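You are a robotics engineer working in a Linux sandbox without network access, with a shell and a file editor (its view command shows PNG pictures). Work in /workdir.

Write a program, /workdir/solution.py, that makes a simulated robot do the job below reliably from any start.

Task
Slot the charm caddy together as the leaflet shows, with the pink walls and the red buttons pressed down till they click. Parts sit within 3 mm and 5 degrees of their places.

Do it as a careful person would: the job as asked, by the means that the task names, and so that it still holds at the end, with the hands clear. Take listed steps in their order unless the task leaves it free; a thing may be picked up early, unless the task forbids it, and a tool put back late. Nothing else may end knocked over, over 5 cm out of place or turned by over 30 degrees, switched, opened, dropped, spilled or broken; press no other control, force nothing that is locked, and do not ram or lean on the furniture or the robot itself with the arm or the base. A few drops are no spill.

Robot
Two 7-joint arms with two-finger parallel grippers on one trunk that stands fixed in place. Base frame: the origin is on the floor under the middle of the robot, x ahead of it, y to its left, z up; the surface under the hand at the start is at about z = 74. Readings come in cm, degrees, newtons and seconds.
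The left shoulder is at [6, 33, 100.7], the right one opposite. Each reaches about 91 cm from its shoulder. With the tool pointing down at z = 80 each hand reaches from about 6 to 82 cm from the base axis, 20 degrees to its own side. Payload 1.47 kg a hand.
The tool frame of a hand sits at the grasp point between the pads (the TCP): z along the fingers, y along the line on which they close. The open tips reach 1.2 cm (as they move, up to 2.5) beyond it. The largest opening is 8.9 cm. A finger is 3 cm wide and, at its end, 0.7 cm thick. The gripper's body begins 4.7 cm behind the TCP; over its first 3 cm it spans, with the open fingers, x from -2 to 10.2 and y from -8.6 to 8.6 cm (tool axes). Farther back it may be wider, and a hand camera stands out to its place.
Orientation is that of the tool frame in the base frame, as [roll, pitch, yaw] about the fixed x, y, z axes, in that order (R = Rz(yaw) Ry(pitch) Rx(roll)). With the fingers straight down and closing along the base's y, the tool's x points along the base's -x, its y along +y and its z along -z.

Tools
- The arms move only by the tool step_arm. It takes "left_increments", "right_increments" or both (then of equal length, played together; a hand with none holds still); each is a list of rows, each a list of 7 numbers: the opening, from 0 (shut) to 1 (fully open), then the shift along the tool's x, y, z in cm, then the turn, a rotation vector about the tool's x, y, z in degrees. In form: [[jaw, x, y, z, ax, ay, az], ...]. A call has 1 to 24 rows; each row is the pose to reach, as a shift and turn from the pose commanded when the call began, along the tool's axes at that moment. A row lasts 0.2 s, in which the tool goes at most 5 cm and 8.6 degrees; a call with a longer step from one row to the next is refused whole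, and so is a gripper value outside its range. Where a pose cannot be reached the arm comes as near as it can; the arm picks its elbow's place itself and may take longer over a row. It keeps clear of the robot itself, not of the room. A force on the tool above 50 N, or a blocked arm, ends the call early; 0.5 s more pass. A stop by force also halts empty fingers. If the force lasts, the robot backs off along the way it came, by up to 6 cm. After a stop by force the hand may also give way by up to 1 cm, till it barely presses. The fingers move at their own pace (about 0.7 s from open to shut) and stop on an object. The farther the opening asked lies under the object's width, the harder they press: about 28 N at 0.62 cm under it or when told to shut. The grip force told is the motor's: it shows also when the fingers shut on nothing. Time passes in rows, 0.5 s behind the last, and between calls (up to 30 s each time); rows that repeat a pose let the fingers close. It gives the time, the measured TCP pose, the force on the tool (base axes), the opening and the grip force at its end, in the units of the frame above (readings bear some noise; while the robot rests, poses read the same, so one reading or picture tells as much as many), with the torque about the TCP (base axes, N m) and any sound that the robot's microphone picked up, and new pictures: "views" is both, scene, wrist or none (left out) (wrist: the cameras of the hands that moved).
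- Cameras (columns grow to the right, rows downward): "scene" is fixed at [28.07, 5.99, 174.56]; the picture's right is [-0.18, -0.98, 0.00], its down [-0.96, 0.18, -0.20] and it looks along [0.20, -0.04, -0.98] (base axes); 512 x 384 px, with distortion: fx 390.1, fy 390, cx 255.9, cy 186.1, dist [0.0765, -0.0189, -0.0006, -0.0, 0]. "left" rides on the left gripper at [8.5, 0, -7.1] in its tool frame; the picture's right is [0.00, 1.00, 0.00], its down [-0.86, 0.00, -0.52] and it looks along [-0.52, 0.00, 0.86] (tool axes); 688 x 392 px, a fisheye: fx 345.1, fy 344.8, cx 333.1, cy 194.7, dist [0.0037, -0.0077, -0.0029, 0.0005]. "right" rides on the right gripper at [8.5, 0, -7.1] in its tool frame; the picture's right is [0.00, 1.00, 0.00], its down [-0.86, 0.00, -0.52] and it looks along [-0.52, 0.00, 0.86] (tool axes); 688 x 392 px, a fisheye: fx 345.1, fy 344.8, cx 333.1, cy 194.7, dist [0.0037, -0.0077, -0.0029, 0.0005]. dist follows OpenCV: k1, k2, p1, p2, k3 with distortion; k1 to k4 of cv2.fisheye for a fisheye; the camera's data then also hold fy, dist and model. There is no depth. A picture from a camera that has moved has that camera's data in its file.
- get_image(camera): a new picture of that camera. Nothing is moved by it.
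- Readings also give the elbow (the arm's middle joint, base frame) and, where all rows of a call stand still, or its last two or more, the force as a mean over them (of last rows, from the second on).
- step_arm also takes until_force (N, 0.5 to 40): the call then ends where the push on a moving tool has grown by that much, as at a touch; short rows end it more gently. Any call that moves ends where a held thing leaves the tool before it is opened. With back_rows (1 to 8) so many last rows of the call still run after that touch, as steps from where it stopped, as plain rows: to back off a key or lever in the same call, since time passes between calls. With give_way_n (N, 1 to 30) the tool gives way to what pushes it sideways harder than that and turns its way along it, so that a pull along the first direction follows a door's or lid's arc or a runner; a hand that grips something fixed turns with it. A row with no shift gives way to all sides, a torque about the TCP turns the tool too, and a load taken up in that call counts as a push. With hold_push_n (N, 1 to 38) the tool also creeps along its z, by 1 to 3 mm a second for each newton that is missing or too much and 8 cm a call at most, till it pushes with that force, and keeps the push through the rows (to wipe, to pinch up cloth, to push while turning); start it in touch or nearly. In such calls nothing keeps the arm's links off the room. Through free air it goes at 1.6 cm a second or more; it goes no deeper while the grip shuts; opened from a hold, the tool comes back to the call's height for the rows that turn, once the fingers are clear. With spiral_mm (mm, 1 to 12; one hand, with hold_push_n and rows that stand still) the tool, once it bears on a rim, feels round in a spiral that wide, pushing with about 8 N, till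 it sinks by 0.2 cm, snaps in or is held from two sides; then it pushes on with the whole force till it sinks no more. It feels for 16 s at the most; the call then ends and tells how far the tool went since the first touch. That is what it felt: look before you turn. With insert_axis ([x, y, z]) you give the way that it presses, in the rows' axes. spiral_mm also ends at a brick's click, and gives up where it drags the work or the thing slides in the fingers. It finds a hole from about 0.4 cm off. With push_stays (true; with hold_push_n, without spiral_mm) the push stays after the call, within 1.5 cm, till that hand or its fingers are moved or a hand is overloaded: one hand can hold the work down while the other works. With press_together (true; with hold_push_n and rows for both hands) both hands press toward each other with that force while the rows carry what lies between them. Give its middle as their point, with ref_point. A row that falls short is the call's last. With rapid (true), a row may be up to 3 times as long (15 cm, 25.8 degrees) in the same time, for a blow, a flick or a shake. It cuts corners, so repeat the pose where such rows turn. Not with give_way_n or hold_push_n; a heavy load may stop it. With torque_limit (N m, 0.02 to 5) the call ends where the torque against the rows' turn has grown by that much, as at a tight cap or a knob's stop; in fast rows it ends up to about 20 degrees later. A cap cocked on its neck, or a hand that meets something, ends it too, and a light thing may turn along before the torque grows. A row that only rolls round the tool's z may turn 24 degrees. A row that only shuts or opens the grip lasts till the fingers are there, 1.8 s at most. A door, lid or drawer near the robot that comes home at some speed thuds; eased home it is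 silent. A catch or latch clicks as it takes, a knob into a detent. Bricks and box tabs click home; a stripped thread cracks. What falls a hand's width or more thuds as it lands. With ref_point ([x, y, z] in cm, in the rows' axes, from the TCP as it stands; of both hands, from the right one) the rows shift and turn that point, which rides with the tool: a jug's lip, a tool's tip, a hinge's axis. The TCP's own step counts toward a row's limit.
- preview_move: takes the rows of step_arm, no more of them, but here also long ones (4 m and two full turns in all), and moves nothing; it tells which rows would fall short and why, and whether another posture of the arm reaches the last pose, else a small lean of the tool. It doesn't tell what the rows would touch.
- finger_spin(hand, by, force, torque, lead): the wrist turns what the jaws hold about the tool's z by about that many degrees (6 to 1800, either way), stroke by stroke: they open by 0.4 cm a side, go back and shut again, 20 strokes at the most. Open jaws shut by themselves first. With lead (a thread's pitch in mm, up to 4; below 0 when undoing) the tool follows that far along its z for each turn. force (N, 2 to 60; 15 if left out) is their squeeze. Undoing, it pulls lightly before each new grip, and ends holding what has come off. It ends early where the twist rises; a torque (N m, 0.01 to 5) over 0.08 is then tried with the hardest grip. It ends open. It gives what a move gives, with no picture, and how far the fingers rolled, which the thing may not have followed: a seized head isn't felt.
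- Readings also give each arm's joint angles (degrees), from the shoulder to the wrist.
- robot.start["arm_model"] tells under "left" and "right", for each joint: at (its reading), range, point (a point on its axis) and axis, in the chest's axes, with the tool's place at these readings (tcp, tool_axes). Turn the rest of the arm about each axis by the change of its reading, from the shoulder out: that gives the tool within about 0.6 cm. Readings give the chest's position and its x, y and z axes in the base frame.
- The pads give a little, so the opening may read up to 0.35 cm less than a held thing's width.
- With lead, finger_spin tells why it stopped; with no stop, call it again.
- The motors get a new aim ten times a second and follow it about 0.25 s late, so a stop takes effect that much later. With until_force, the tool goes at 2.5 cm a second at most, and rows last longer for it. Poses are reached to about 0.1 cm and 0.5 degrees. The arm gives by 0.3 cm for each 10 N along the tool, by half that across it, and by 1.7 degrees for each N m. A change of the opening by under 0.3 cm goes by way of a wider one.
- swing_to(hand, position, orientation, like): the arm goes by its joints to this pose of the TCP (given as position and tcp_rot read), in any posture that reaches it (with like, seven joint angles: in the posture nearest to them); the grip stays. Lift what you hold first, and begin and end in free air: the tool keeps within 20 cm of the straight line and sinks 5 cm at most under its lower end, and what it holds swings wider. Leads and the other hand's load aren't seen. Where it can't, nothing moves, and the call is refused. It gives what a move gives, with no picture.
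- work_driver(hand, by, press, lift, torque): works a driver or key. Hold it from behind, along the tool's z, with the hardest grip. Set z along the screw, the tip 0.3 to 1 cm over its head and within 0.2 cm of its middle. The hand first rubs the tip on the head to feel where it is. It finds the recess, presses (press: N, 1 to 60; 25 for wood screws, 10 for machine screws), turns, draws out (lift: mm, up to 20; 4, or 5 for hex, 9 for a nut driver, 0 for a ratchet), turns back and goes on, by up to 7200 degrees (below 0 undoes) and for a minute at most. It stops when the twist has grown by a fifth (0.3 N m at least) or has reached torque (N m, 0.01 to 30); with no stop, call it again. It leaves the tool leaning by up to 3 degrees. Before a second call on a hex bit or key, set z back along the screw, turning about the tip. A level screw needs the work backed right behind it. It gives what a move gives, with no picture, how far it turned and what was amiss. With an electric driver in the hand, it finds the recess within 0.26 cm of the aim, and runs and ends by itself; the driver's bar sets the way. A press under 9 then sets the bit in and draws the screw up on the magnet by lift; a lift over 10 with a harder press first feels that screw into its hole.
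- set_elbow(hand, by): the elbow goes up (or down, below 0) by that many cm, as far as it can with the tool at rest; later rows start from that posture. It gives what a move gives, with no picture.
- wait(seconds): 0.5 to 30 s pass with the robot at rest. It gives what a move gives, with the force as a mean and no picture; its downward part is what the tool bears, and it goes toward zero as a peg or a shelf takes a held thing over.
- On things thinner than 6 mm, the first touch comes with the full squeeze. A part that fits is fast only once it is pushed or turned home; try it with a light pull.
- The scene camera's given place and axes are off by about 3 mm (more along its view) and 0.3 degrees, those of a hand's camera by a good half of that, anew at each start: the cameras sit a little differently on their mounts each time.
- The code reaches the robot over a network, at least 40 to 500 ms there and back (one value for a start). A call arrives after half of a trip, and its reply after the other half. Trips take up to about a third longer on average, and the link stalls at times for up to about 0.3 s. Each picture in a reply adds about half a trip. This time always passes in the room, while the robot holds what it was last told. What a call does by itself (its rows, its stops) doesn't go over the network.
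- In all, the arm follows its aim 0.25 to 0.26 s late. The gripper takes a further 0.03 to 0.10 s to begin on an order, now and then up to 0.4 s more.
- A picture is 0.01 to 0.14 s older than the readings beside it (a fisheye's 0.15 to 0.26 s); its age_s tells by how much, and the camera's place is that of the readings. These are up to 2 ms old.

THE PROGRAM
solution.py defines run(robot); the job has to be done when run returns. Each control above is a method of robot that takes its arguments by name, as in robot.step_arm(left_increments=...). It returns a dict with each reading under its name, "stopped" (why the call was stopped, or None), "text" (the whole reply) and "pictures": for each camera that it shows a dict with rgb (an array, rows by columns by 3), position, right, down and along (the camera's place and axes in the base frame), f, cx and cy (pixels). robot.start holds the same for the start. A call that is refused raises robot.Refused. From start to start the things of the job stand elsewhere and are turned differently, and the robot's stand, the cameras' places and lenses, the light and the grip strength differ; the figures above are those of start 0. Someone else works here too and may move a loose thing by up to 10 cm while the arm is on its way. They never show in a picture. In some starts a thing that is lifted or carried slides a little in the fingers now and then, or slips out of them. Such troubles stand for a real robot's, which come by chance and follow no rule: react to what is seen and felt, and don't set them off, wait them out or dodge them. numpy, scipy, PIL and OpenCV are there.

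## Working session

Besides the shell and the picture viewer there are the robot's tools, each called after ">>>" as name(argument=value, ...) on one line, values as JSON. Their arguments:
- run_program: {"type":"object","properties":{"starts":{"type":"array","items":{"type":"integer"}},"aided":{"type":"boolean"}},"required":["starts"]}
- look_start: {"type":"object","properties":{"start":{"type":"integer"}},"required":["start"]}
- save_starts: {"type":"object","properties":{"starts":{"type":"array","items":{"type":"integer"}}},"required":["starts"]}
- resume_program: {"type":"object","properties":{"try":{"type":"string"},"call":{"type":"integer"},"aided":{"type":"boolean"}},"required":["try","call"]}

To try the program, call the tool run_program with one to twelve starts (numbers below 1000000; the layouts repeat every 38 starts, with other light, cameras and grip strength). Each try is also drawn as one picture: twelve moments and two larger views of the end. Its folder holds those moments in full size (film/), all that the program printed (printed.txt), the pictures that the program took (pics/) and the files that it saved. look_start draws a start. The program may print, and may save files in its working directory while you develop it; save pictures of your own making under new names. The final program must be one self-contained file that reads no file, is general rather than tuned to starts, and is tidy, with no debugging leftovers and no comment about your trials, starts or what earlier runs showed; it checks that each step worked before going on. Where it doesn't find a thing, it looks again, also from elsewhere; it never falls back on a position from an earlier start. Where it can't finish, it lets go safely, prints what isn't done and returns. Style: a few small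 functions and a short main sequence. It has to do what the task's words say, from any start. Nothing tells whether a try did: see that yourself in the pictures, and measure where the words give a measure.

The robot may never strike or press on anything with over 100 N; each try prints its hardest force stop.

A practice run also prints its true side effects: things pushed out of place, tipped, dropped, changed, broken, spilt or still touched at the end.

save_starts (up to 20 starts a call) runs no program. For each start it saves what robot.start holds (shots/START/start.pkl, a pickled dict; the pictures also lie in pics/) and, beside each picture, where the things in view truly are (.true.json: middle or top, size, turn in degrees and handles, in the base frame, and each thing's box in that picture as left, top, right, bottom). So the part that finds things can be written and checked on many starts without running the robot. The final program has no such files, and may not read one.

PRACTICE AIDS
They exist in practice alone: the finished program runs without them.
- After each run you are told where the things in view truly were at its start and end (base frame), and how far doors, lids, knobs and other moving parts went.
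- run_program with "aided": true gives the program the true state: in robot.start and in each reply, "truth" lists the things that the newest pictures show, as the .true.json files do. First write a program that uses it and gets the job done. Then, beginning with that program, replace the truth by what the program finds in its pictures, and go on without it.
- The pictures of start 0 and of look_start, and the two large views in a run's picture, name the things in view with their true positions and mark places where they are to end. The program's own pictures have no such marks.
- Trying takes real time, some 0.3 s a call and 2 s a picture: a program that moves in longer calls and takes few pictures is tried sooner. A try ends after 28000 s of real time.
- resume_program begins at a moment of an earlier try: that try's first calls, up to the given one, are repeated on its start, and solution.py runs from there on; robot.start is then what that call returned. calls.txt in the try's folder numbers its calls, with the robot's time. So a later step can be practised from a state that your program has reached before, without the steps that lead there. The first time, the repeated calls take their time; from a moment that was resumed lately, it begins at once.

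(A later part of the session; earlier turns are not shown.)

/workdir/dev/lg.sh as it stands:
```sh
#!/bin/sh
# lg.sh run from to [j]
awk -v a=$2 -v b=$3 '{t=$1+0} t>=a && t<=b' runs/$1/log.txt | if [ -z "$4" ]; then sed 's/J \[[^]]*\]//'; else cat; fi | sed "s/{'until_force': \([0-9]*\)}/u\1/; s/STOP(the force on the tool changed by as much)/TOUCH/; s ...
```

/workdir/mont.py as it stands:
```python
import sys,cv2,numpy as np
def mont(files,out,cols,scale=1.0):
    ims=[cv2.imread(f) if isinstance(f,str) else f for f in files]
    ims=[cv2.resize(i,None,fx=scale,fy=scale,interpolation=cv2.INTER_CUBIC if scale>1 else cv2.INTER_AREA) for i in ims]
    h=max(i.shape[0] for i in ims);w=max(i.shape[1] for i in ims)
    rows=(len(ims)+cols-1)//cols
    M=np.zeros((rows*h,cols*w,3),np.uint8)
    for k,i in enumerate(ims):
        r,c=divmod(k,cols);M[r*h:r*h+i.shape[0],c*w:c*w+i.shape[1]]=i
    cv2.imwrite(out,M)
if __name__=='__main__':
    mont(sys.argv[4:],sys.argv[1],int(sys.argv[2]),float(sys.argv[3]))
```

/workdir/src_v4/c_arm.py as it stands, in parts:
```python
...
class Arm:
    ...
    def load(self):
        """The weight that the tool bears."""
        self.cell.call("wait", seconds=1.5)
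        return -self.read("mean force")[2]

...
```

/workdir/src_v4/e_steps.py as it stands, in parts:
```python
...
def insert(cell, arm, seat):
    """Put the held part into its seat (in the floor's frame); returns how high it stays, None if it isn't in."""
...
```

```bash
cd /workdir && cat > dev/rec.sh <<'E'
#!/bin/sh
for r in "$@"; do echo "== $r"; grep -E "DROPPED|STUCK|swing_to|< locate|< confirm False|Not finished|> refind|grip False|take_aim False|Error|SHORT.*zz|stand_wall|tip_button|< hand_over|> set_down|< insert|< press" $r/log.txt | sed 's/J \[[^]]*\]//; s/  */ /g' | cut -c1-140; done
E
chmod +x dev/rec.sh; dev/rec.sh runs/015*
```

```text
== runs/015_start12
 144.1 DROPPED [65.79 23.93 96.23] None thud
 182.6 < locate [68.33 31.63 79.79] up [-0.02 -0. 1. ] above 77.0 ERR[long wall [-0.02 0.03 -0.11] -0.3 tilt0]
 230.2 DROPPED [68.27 31.69 92.34] stopped in row 7 (left hand): the held thing left the tool; the commanded pose is now the measured one th
 271.3 < locate [71.05 33.72 78.29] up [0.87 0.05 0.49] above 0 ERR[long wall [ 0.02 -0.07 -0.1 ] 0.2 tilt61]
 271.3 > stand_wall long wall 
 303.1 grip False
 339.1 < locate [71.06 33.72 78.29] up [0.87 0.05 0.49] above 0 ERR[long wall [-0.07 -0.08 -0.09] 0.1 tilt61]
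 339.1 > stand_wall long wall 
 372.0 grip False
 406.6 < locate [71.07 33.76 78.3 ] up [0.87 0.05 0.48] above 0 ERR[long wall [ 0.06 -0.08 -0.07] 0.0 tilt61]
 406.6 > stand_wall long wall 
 437.2 grip False
 471.2 < locate [71.09 33.72 78.31] up [0.87 0.05 0.49] above 0 ERR[long wall [ 0.02 -0.07 -0.06] 0.4 tilt61]
 471.2 > stand_wall long wall 
 504.2 grip False
 539.1 < locate [71.11 33.73 78.27] up [0.87 0.05 0.48] above 0 ERR[long wall [ 0.03 -0.11 -0.05] 0.2 tilt61]
 539.1 > stand_wall long wall 
 569.9 grip False
 604.7 < locate [71.1 33.75 78.28] up [0.87 0.05 0.49] above 0 ERR[long wall [ 0.05 -0.11 -0.05] 0.2 tilt61]
 604.7 > stand_wall long wall 
 628.0 grip False
 664.2 < locate [71.13 33.74 78.29] up [0.87 0.05 0.49] above 77.0 ERR[long wall [ 0.04 -0.11 -0.02] 0.3 tilt61]
 664.2 > stand_wall long wall 
 697.6 grip False
 733.5 < locate [71.14 33.71 78.3 ] up [0.87 0.05 0.49] above 0 ERR[long wall [ 0.01 -0.11 -0.02] -0.5 tilt61]
 733.5 > stand_wall long wall 
 758.2 grip False
 792.8 < locate [71.15 33.74 78.27] up [0.87 0.05 0.48] above 0 ERR[long wall [ 0.04 -0.09 -0.1 ] 0.3 tilt61]
 792.8 > stand_wall long wall 
 825.2 grip False
 861.9 < locate [71.15 33.71 78.29] up [0.87 0.05 0.49] above 77.0 ERR[long wall [ 0.01 -0.12 -0.01] -0.5 tilt61]
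 861.9 > stand_wall long wall 
 894.6 grip False
 930.9 < locate [71.14 33.71 78.31] up [0.87 0.05 0.49] above 77.0 ERR[long wall [ 0. -0.1 -0.01] -0.6 tilt61]
 930.9 > stand_wall long wall 
 960.5 grip False
 995.9 < locate [71.16 33.72 78.29] up [0.87 0.06 0.49] above 0 ERR[long wall [ 0.03 -0.08 -0.09] -0.5 tilt61]
 995.9 > stand_wall long wall 
1029.8 grip False
1065.9 < locate [71.19 33.74 78.29] up [0.87 0.06 0.48] above 0 ERR[long wall [ 0.04 -0.09 -0.05] -0.4 tilt61]
Not finished: the long wall could not be fitted. Still to be fitted: long wall, long wall, divider, end wall, end wall, handle bar, button, 
== runs/015_start13
 103.5 DROPPED [60.35 20.51 90.67] None None
 139.7 < locate [58.85 28.5 79.8 ] up [-0.02 -0.01 1. ] above 77.0 ERR[long wall [ 0.11 -0.04 -0.1 ] -0.7 tilt0]
 191.2 < insert -0.1455610532217122
 239.6 < insert 0.019965671701783094
 277.9 DROPPED [59.89 -1.63 96.54] None thud
 314.7 < locate [63.23 -5.34 74.25] up [-0.14 0.99 -0. ] above 0 ERR[divider [-0.01 -0.05 -0.14] 22.4 tilt90]
 314.7 > stand_wall divider 
 371.4 < locate [63.24 -5.33 74.26] up [-0.14 0.99 -0.02] above 0 ERR[divider [-0.02 -0.04 -0.13] -72.4 tilt90]
 371.4 > stand_wall divider 
 435.8 < locate [63.24 -5.33 74.26] up [-0.14 0.99 -0.03] above 0 ERR[divider [-0.03 -0.04 -0.13] -78.3 tilt90]
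 435.8 > stand_wall divider 
 503.0 < locate [63.24 -5.33 74.25] up [-0.13 0.99 -0.01] above 0 ERR[divider [-0.02 -0.05 -0.13] -72.9 tilt90]
 503.0 > stand_wall divider 
 559.7 < locate [63.25 -5.33 74.25] up [-0.14 0.99 -0.01] above 0 ERR[divider [-0.03 -0.06 -0.13] -81.2 tilt90]
 559.7 > stand_wall divider 
 619.7 < locate [63.24 -5.32 74.26] up [-0.14 0.99 -0.01] above 0 ERR[divider [-0.03 -0.04 -0.12] -82.6 tilt90]
 619.7 > stand_wall divider 
 689.5 < locate [63.24 -5.31 74.26] up [-0.14 0.99 -0.03] above 0 ERR[divider [-0.02 -0.05 -0.11] -78.7 tilt90]
 689.5 > stand_wall divider 
 744.1 < locate [63.24 -5.32 74.24] up [-0.14 0.99 -0.02] above 0 ERR[divider [-0.03 -0.06 -0.12] -76.8 tilt90]
 744.1 > stand_wall divider 
 803.5 < locate [63.24 -5.32 74.27] up [-0.14 0.99 -0.02] above 0 ERR[divider [-0.03 -0.03 -0.12] -81.1 tilt90]
 803.5 > stand_wall divider 
 871.7 < locate [63.24 -5.3 74.28] up [-0.14 0.99 -0.04] above 0 ERR[divider [-0.03 -0.03 -0.1 ] -74.4 tilt90]
 871.7 > stand_wall divider 
 897.1 grip False
 929.6 < locate [63.24 -5.3 74.28] up [-0.14 0.99 -0.03] above 0 ERR[divider [-0.03 -0.02 -0.1 ] -74.8 tilt90]
 929.6 > stand_wall divider 
 961.2 grip False
 996.0 < locate [63.23 -5.29 74.26] up [-0.14 0.99 -0.04] above 0 ERR[divider [-0.02 -0.04 -0.1 ] -75.8 tilt90]
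 996.0 > stand_wall divider 
1031.2 grip False
1064.6 < locate [63.24 -5.3 74.26] up [-0.14 0.99 -0.04] above 0 ERR[divider [-0.02 -0.04 -0.1 ] -74.4 tilt90]
1064.6 > stand_wall divider 
1102.8 grip False
1143.0 < locate [63.25 -5.31 74.27] up [-0.14 0.99 -0.04] above 0 ERR[divider [-0.03 -0.03 -0.11] -72.0 tilt90]
Not finished: the divider could not be fitted. Still to be fitted: divider, end wall, end wall, handle bar, button, button.
== runs/015_start14
 95.2 DROPPED [67.51 7.66 90.6 ] None thud
 130.6 < locate [73.66 14.21 74.8 ] up [ 0.93 -0.36 -0.01] above 0 ERR[long wall [0.03 0. 0.05] 77.1 tilt90]
 130.6 > stand_wall long wall 
 194.6 < hand_over True
 194.6 > set_down left 
 271.6 < insert 0.05098924850123865
 331.4 < insert 0.016366325036216267
 363.1 grip False
 381.8 grip False
 406.9 DROPPED [ 61.47 -14.17 96.28] None thud
 441.7 < locate [ 63.37 -20.39 79.39] up [-0.02 0.11 0.99] above 77.0 ERR[divider [ 0.03 -0.02 -0.11] -0.1 tilt7]
 465.2 < take_aim FalseERR[divider [ 0.1 0.03 -0.08] 2.9 tilt2]
 479.7 < take_aim FalseERR[divider [-0.09 0.33 -0.07] -0.4 tilt0]
 504.0 < take_aim FalseERR[divider [ 0.16 0.33 -0.07] 0.1 tilt0]
 512.0 < take_aim FalseERR[divider [ 0.13 0.3 -0.07] -0.1 tilt0]
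 524.7 < take_aim FalseERR[divider [ 0.1 0.31 -0.07] -0.1 tilt0]
 538.5 > refind left 
 573.9 < locate [ 63.41 -20.73 79.38] up [0. 0.01 1. ] above 77.0 ERR[divider [-0.09 -0.02 -0.12] 0.1 tilt0]
 573.9 < take_aim FalseERR[divider [-0.09 -0.02 -0.12] 0.1 tilt0]
 594.1 < take_aim FalseERR[divider [-0.14 -0.01 -0.12] -0.4 tilt0]
 609.5 > refind left 
 647.5 < locate [ 63.41 -20.81 79.41] up [-0.01 0.04 1. ] above 77.0 ERR[divider [-0.1 -0.09 -0.1 ] 0.1 tilt0]
 647.5 < take_aim FalseERR[divider [-0.1 -0.09 -0.1 ] 0.1 tilt0]
 670.4 < take_aim FalseERR[divider [-0.16 -0.13 -0.1 ] 0.6 tilt0]
 702.2 grip False
 731.8 grip False
Not finished: the divider could not be fitted. Still to be fitted: divider, end wall, end wall, handle bar, button, button.
== runs/015_start15
 103.7 DROPPED [60.09 30.67 90.96] None None
 139.9 < locate [62.52 31.49 77.95] up [ 0.01 -0. 1. ] above 77.0 ERR[long wall [ 0.01 0.02 -0.15] 0.1 tilt0]
 164.3 > refind left 
 205.2 < locate [62.54 31.48 77.97] up [ 0.01 -0. 1. ] above 77.0 ERR[long wall [-0.03 -0.04 -0.13] 0.0 tilt0]
 205.2 < take_aim FalseERR[long wall [-0.03 -0.04 -0.13] 0.0 tilt0]
 240.7 grip False
 260.5 grip False
 279.2 grip False
 284.5 > refind left 
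 320.1 < locate [62.54 31.5 77.98] up [ 0.01 -0. 1. ] above 77.0 ERR[long wall [-0.01 -0.04 -0.12] 0.1 tilt0]
 320.1 < take_aim FalseERR[long wall [-0.01 -0.04 -0.12] 0.1 tilt0]
 351.8 grip False
 356.9 > refind left 
 387.7 < locate [62.54 31.48 77.97] up [ 0.01 -0. 1. ] above 77.0 ERR[long wall [-0.03 -0.03 -0.13] 0.0 tilt0]
 387.7 < take_aim FalseERR[long wall [-0.03 -0.03 -0.13] 0.0 tilt0]
 418.5 grip False
 433.5 grip False
 453.1 grip False
 462.9 > refind left 
 495.8 < locate [62.51 31.49 77.94] up [ 0.02 -0. 1. ] above 77.0 ERR[long wall [-0.01 -0.02 -0.16] 0.1 tilt0]
 495.8 < take_aim FalseERR[long wall [-0.01 -0.02 -0.16] 0.1 tilt0]
 527.4 grip False
 532.4 > refind left 
 563.0 < locate [62.53 31.48 77.98] up [ 0.01 -0. 1. ] above 77.0 ERR[long wall [-0.03 -0.03 -0.12] 0.0 tilt0]
 563.0 < take_aim FalseERR[long wall [-0.03 -0.03 -0.12] 0.0 tilt0]
Not finished: the long wall could not be fitted. Still to be fitted: long wall, long wall, divider, end wall, end wall, handle bar, button, 
```

```bash
cd /workdir && dev/lg.sh 015_start12 271.3 304 | cut -c1-150; echo; dev/lg.sh 015_start13 314.7 340| cut -c1-150; echo;  dev/lg.sh 015_start14 340 400| cut -c1-150; grep -B8 -m2 "< locate" runs/015_start12/log.txt | grep pic;  grep -B8 -m2 "< locate" runs/015_start13/log.txt | grep pic; grep -B8 -m2 "< locate" runs/015_start14/log.txt | grep pic
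```

```text
 271.3 . l 19 [68.96 30.17 89.4 ] y61 e0.12/0.1 F [-0.3, 0.5, -1.1] g8.88 
 271.3 pic 26 left 
 271.3 find_fallen True [71.05 33.72 78.29] tilt 61 ERR[long wall [ 0.02 -0.07 -0.1 ] 0.2 tilt61]
 271.3 < locate [71.05 33.72 78.29] up [0.87 0.05 0.49] above 0 ERR[long wall [ 0.02 -0.07 -0.1 ] 0.2 tilt61]
 271.3 > stand_wall long wall 
 271.3 choose left lean -9 at [69.64 39.86 81.09] y93.3 goal [69.64 39.86 81.09] y93.3
 293.5 . l 11 [67.94 39.78 86.28] y93 e0.03/0.5 F [0.6, 0.4, 0.3] g6.97 
 295.5 . l 3 [67.97 39.71 84.11] y94 e0.07/0.2 F [-0.1, 0.3, -0.6] g6.97 u4 
 297.7 . l 7 [69.15 39.89 81.96] y94 e0.06/0.2 F [-0.5, -0.1, -1.8] g6.97 u4 
 299.8 . l 15 [69.69 39.88 81.11] y94 e1.99/0.3 F [1.0, 0.7, 0.7] g6.99 u3 TOUCH 
 301.1 . l 3 [69.36 39.91 81.5 ] y94 e0.11/0.1 F [0.1, 0.3, -0.3] g6.97 
 303.1 . l 6 [67.89 39.76 84.12] y94 e0.06/0.0 F [0.6, 0.6, -0.1] g6.97 
 303.1 grip False
 303.1 > locate long wall 

 314.7 . r 19 [62.94 -9.34 91.26] y86 e0.04/0.5 F [-0.4, -0.9, 0.4] g8.88 
 314.7 pic 38 right 
 314.7 find_fallen True [63.23 -5.34 74.25] tilt 90 ERR[divider [-0.01 -0.05 -0.14] 22.4 tilt90]
 314.7 < locate [63.23 -5.34 74.25] up [-0.14 0.99 -0. ] above 0 ERR[divider [-0.01 -0.05 -0.14] 22.4 tilt90]
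 314.7 > stand_wall divider 
 314.7 choose right lean -0 at [60.06 -5.78 77.02] y-172.2 goal [60.06 -5.78 77.02] y-172.2
 332.9 . r 16 [60.11 -5.84 91.25] y-172 e0.09/0.3 F [0.3, 0.8, -0.4] g7.01 
 336.7 . r 7 [60.04 -5.96 84.4 ] y-172 e3.88/0.3 F [-0.2, 1.0, -0.5] g7.01 u4 TOUCH 
 336.7 > locate divider 
 338.8 . r 7 [60.13 -5.78 91.12] y-172 e0.28/0.1 F [0.3, 0.1, 0.1] g8.88 

 341.8 . l 20 [ 31.91 41.82 103.22] y133 e0.30/0.2 F [-0.8, -0.7, 0.9] g2.37 
 347.3 . r 24 [ 61.9 -29.89 91.95] y-178 e0.24/0.1 F [-0.5, 0.4, 0.2] g2.14 
 348.7 . r 4 [ 62.83 -29.93 91.66] y-172 e0.18/0.2 F [-0.3, -0.3, 0.3] g2.14 
 348.7 pic 33 right 
 348.7 sighting match 0.91 [ 64.29 -29.69 75.2 ] y8.0 ERR[end wall [-0.1 0.02 -0.05] -0.0 tilt0] ERR[end wall [ 0.01 0.01 -0.05] -0.0 tilt0]
 350.7 . r 4 [ 61.9 -24.92 91.71] y-172 e0.20/0.4 F [-0.6, 0.1, 0.1] g2.14 
 354.4 . r 5 [ 62.26 -24.88 84.75] y-172 e0.21/0.5 F [-0.3, 1.1, -0.1] g2.14 u4 
 354.4 pic 34 right 
 354.4 sighting match 0.84 [ 63.56 -24.76 75.2 ] y8.0 ERR[divider [-0.13 0.06 -0. ] -0.0 tilt0]
 356.2 . r 3 [ 62.02 -24.97 84.31] y-172 e0.07/0.1 F [0.1, -0.4, 0.2] g2.14 u4 
 356.2 < take_aim TrueERR[divider [-0.08 0.07 -0. ] 0.0 tilt0]
 358.2 . r 7 [ 62.08 -24.98 81.95] y-172 e0.10/0.1 F [0.1, -0.3, 0.6] g2.14 u4 
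 360.0 . r 7 [ 62.14 -25. 81.09] y-172 e0.25/0.6 F [0.5, -0.2, 0.4] g2.14 u3 TOUCH 
 361.3 . r 3 [ 62.15 -25. 81.21] y-172 e0.01/0.0 F [0.1, 0.2, -0.1] g2.14 
 363.1 . r 6 [ 62.2 -24.96 84.31] y-172 e0.12/0.0 F [0.6, 0.4, -0.8] g2.14 
 363.1 grip False
 363.1 choose right lean -20 at [ 65.14 -24.53 80.85] y-172.0 goal [61.17 -0.29 80.65] y-9.4
 363.1 > take_aim right divider 
 365.7 . r 7 [ 62.11 -24.98 91.52] y-172 e0.17/0.0 F [0.5, 1.0, -0.8] g2.14 
 367.7 . r 7 [ 65.84 -29.56 91.45] y-172 e0.17/0.2 F [-0.3, 0.5, 0.7] g2.14 
 367.7 pic 35 right 
 367.7 sighting match 0.94 [ 64.45 -29.61 75.2 ] y7.9 ERR[end wall [-0.24 0.13 -0.05] -0.1 tilt0] ERR[end wall [-0.2 0.13 -0.05] -0.1 tilt0]
 370.3 . r 7 [ 65.07 -24.41 91.64] y-172 e0.09/0.4 F [-0.4, 0.3, -0.1] g2.14 
 374.0 . r 5 [ 65.18 -24.5 84.69] y-172 e0.20/0.3 F [0.2, 0.0, 0.3] g2.14 u4 
 375.3 . r 3 [ 64.96 -24.58 84.38] y-172 e0.13/0.5 F [0.5, 0.0, 0.0] g2.14 u4 
 375.3 < take_aim TrueERR[divider [-0.16 0.12 -0. ] -0.1 tilt0]
 377.3 . r 7 [ 65.02 -24.47 82.01] y-172 e0.17/0.3 F [0.2, -0.1, -0.1] g2.14 u4 
 378.7 . r 7 [ 65.03 -24.41 81.59] y-172 e0.75/0.3 F [0.6, 0.0, 0.4] g2.14 u3 TOUCH 
 379.9 . r 3 [ 64.94 -24.48 81.71] y-172 e0.11/0.0 F [0.4, 0.6, -0.5] g2.14 
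 381.8 . r 6 [ 65. -24.37 84.84] y-172 e0.18/0.0 F [0.3, 0.6, -0.3] g2.14 
 381.8 grip False
 381.8 choose right lean 27 at [ 61.84 -24.94 80.73] y-172.1 goal [61.01 -0.26 80.53] y170.6
 381.8 > take_aim right divider 
 384.5 . r 7 [ 64.92 -24.32 91.64] y-172 e0.10/0.0 F [0.5, 0.1, 0.1] g2.14 
 387.4 . r 11 [ 62.63 -30.03 91.62] y-172 e0.20/0.5 F [-0.1, -0.1, 0.1] g2.14 
 387.4 pic 36 right 
 387.4 sighting match 0.78 [ 64.14 -29.68 75.2 ] y8.0 ERR[end wall [-0.06 0.03 -0.05] 0.0 tilt0] ERR[end wall [-0.09 -0.27 -0.05] 0.0 tilt4]
 389.4 . r 4 [ 61.83 -25.03 91.77] y-172 e0.10/0.3 F [0.6, 0.0, -0.2] g2.14 
 393.2 . r 5 [ 62.09 -25.05 84.66] y-172 e0.24/0.2 F [-0.4, 0.6, -0.1] g2.14 u4 
 393.2 pic 37 right 
 393.2 sighting match 0.82 [ 63.56 -24.76 75.2 ] y8.0 ERR[divider [-0.13 0.06 -0. ] -0.0 tilt0]
 394.9 . r 3 [ 61.85 -25.07 84.27] y-172 e0.10/0.1 F [0.0, -0.2, -0.4] g2.14 u4 
 394.9 < take_aim TrueERR[divider [-0.13 0.07 -0. ] 0.1 tilt0]
 396.9 . r 7 [ 61.73 -24.66 81.73] y-172 e0.36/0.1 F [-0.3, 0.1, 0.5] g2.14 u4 
 398.9 . r 7 [ 61.77 -25.05 80.69] y-172 e0.13/0.1 F [0.4, 0.7, -0.4] g2.14 u3 
 170.8     pic 16 left 
 175.8     pic 17 left 
 182.6     pic 18 left 
 261.1     pic 24 left 
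 266.2     pic 25 left 
 271.3     pic 26 left 
 130.0     pic 14 left 
 134.9     pic 15 left 
 139.7     pic 16 left 
 305.2     pic 36 right 
 309.9     pic 37 right 
 314.7     pic 38 right 
 121.3     pic 14 left 
 126.0     pic 15 left 
 130.6     pic 16 left 
 432.5     pic 41 right 
 437.2     pic 42 right 
 441.7     pic 43 right 
```

```bash
cd /workdir && python3 - <<'E'
import pickle,cv2,sys
sys.path.insert(0,'/workdir')
from mont import mont
ims=[]
for r,i in (('015_start12',25),('015_start13',38),('015_start14',42),('015_start14',34)):
    S=pickle.load(open('runs/'+r+'/shots.pkl','rb'));ims.append(cv2.rotate(S[i]['pic']['rgb'][:,:,::-1].copy(),cv2.ROTATE_180))
mont(ims,'v/a.png',2,1.0)
E
grep -h "choose.* lean" runs/01[24]*/log.txt | grep -E "80\.[678]" | grep -E "lean -?2[07]" | cut -c1-100; grep -h -B4 "grip False" runs/01[124]*/log.txt | grep TOUCH | cut -c1-100
```

```text
 234.5   choose right lean 27 at [ 53.56 -14.25  80.73] y175.6 goal [63.65  0.98 80.53] y-100.6
 264.2   choose right lean 27 at [ 66.91 -28.04  80.73] y-163.4 goal [65.59 -9.03 80.53] y-130.5
 161.0   choose right lean 27 at [ 66.13 -19.96  80.73] y-163.2 goal [61.71  2.49 80.53] y-122.3
 226.9   choose right lean 27 at [ 68.3  -16.36  80.73] y175.9 goal [61.69  7.82 80.53] y-138.9
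 156.8   choose right lean 27 at [ 46.46 -18.97  80.73] y-166.7 goal [59.77  1.61 80.53] y-174.7
 183.5   choose right lean 27 at [ 63.63 -14.83  80.73] y177.7 goal [55.7   3.7  80.53] y-151.0
 183.4   choose right lean 27 at [ 54.84 -15.33  80.73] y171.7 goal [60.33  5.74 80.53] y-170.1
 172.5   choose right lean 20 at [ 57.23 -20.93  80.85] y175.6 goal [58.46  2.86 80.65] y170.3
 203.9   choose right lean -27 at [ 60.7  -21.15  80.73] y175.7 goal [58.3   2.88 80.53] y-9.7
 174.4   choose right lean 27 at [ 57.66 -12.48  80.73] y179.9 goal [59.23  7.43 80.53] y-143.3
 271.9   choose right lean 27 at [ 69.41 -23.23  80.73] y171.1 goal [60.59 -1.46 80.53] y179.1
 169.6   choose right lean 20 at [ 58.53 -24.74  80.85] y-168.5 goal [57.67 -7.22 80.65] y-92.3
```

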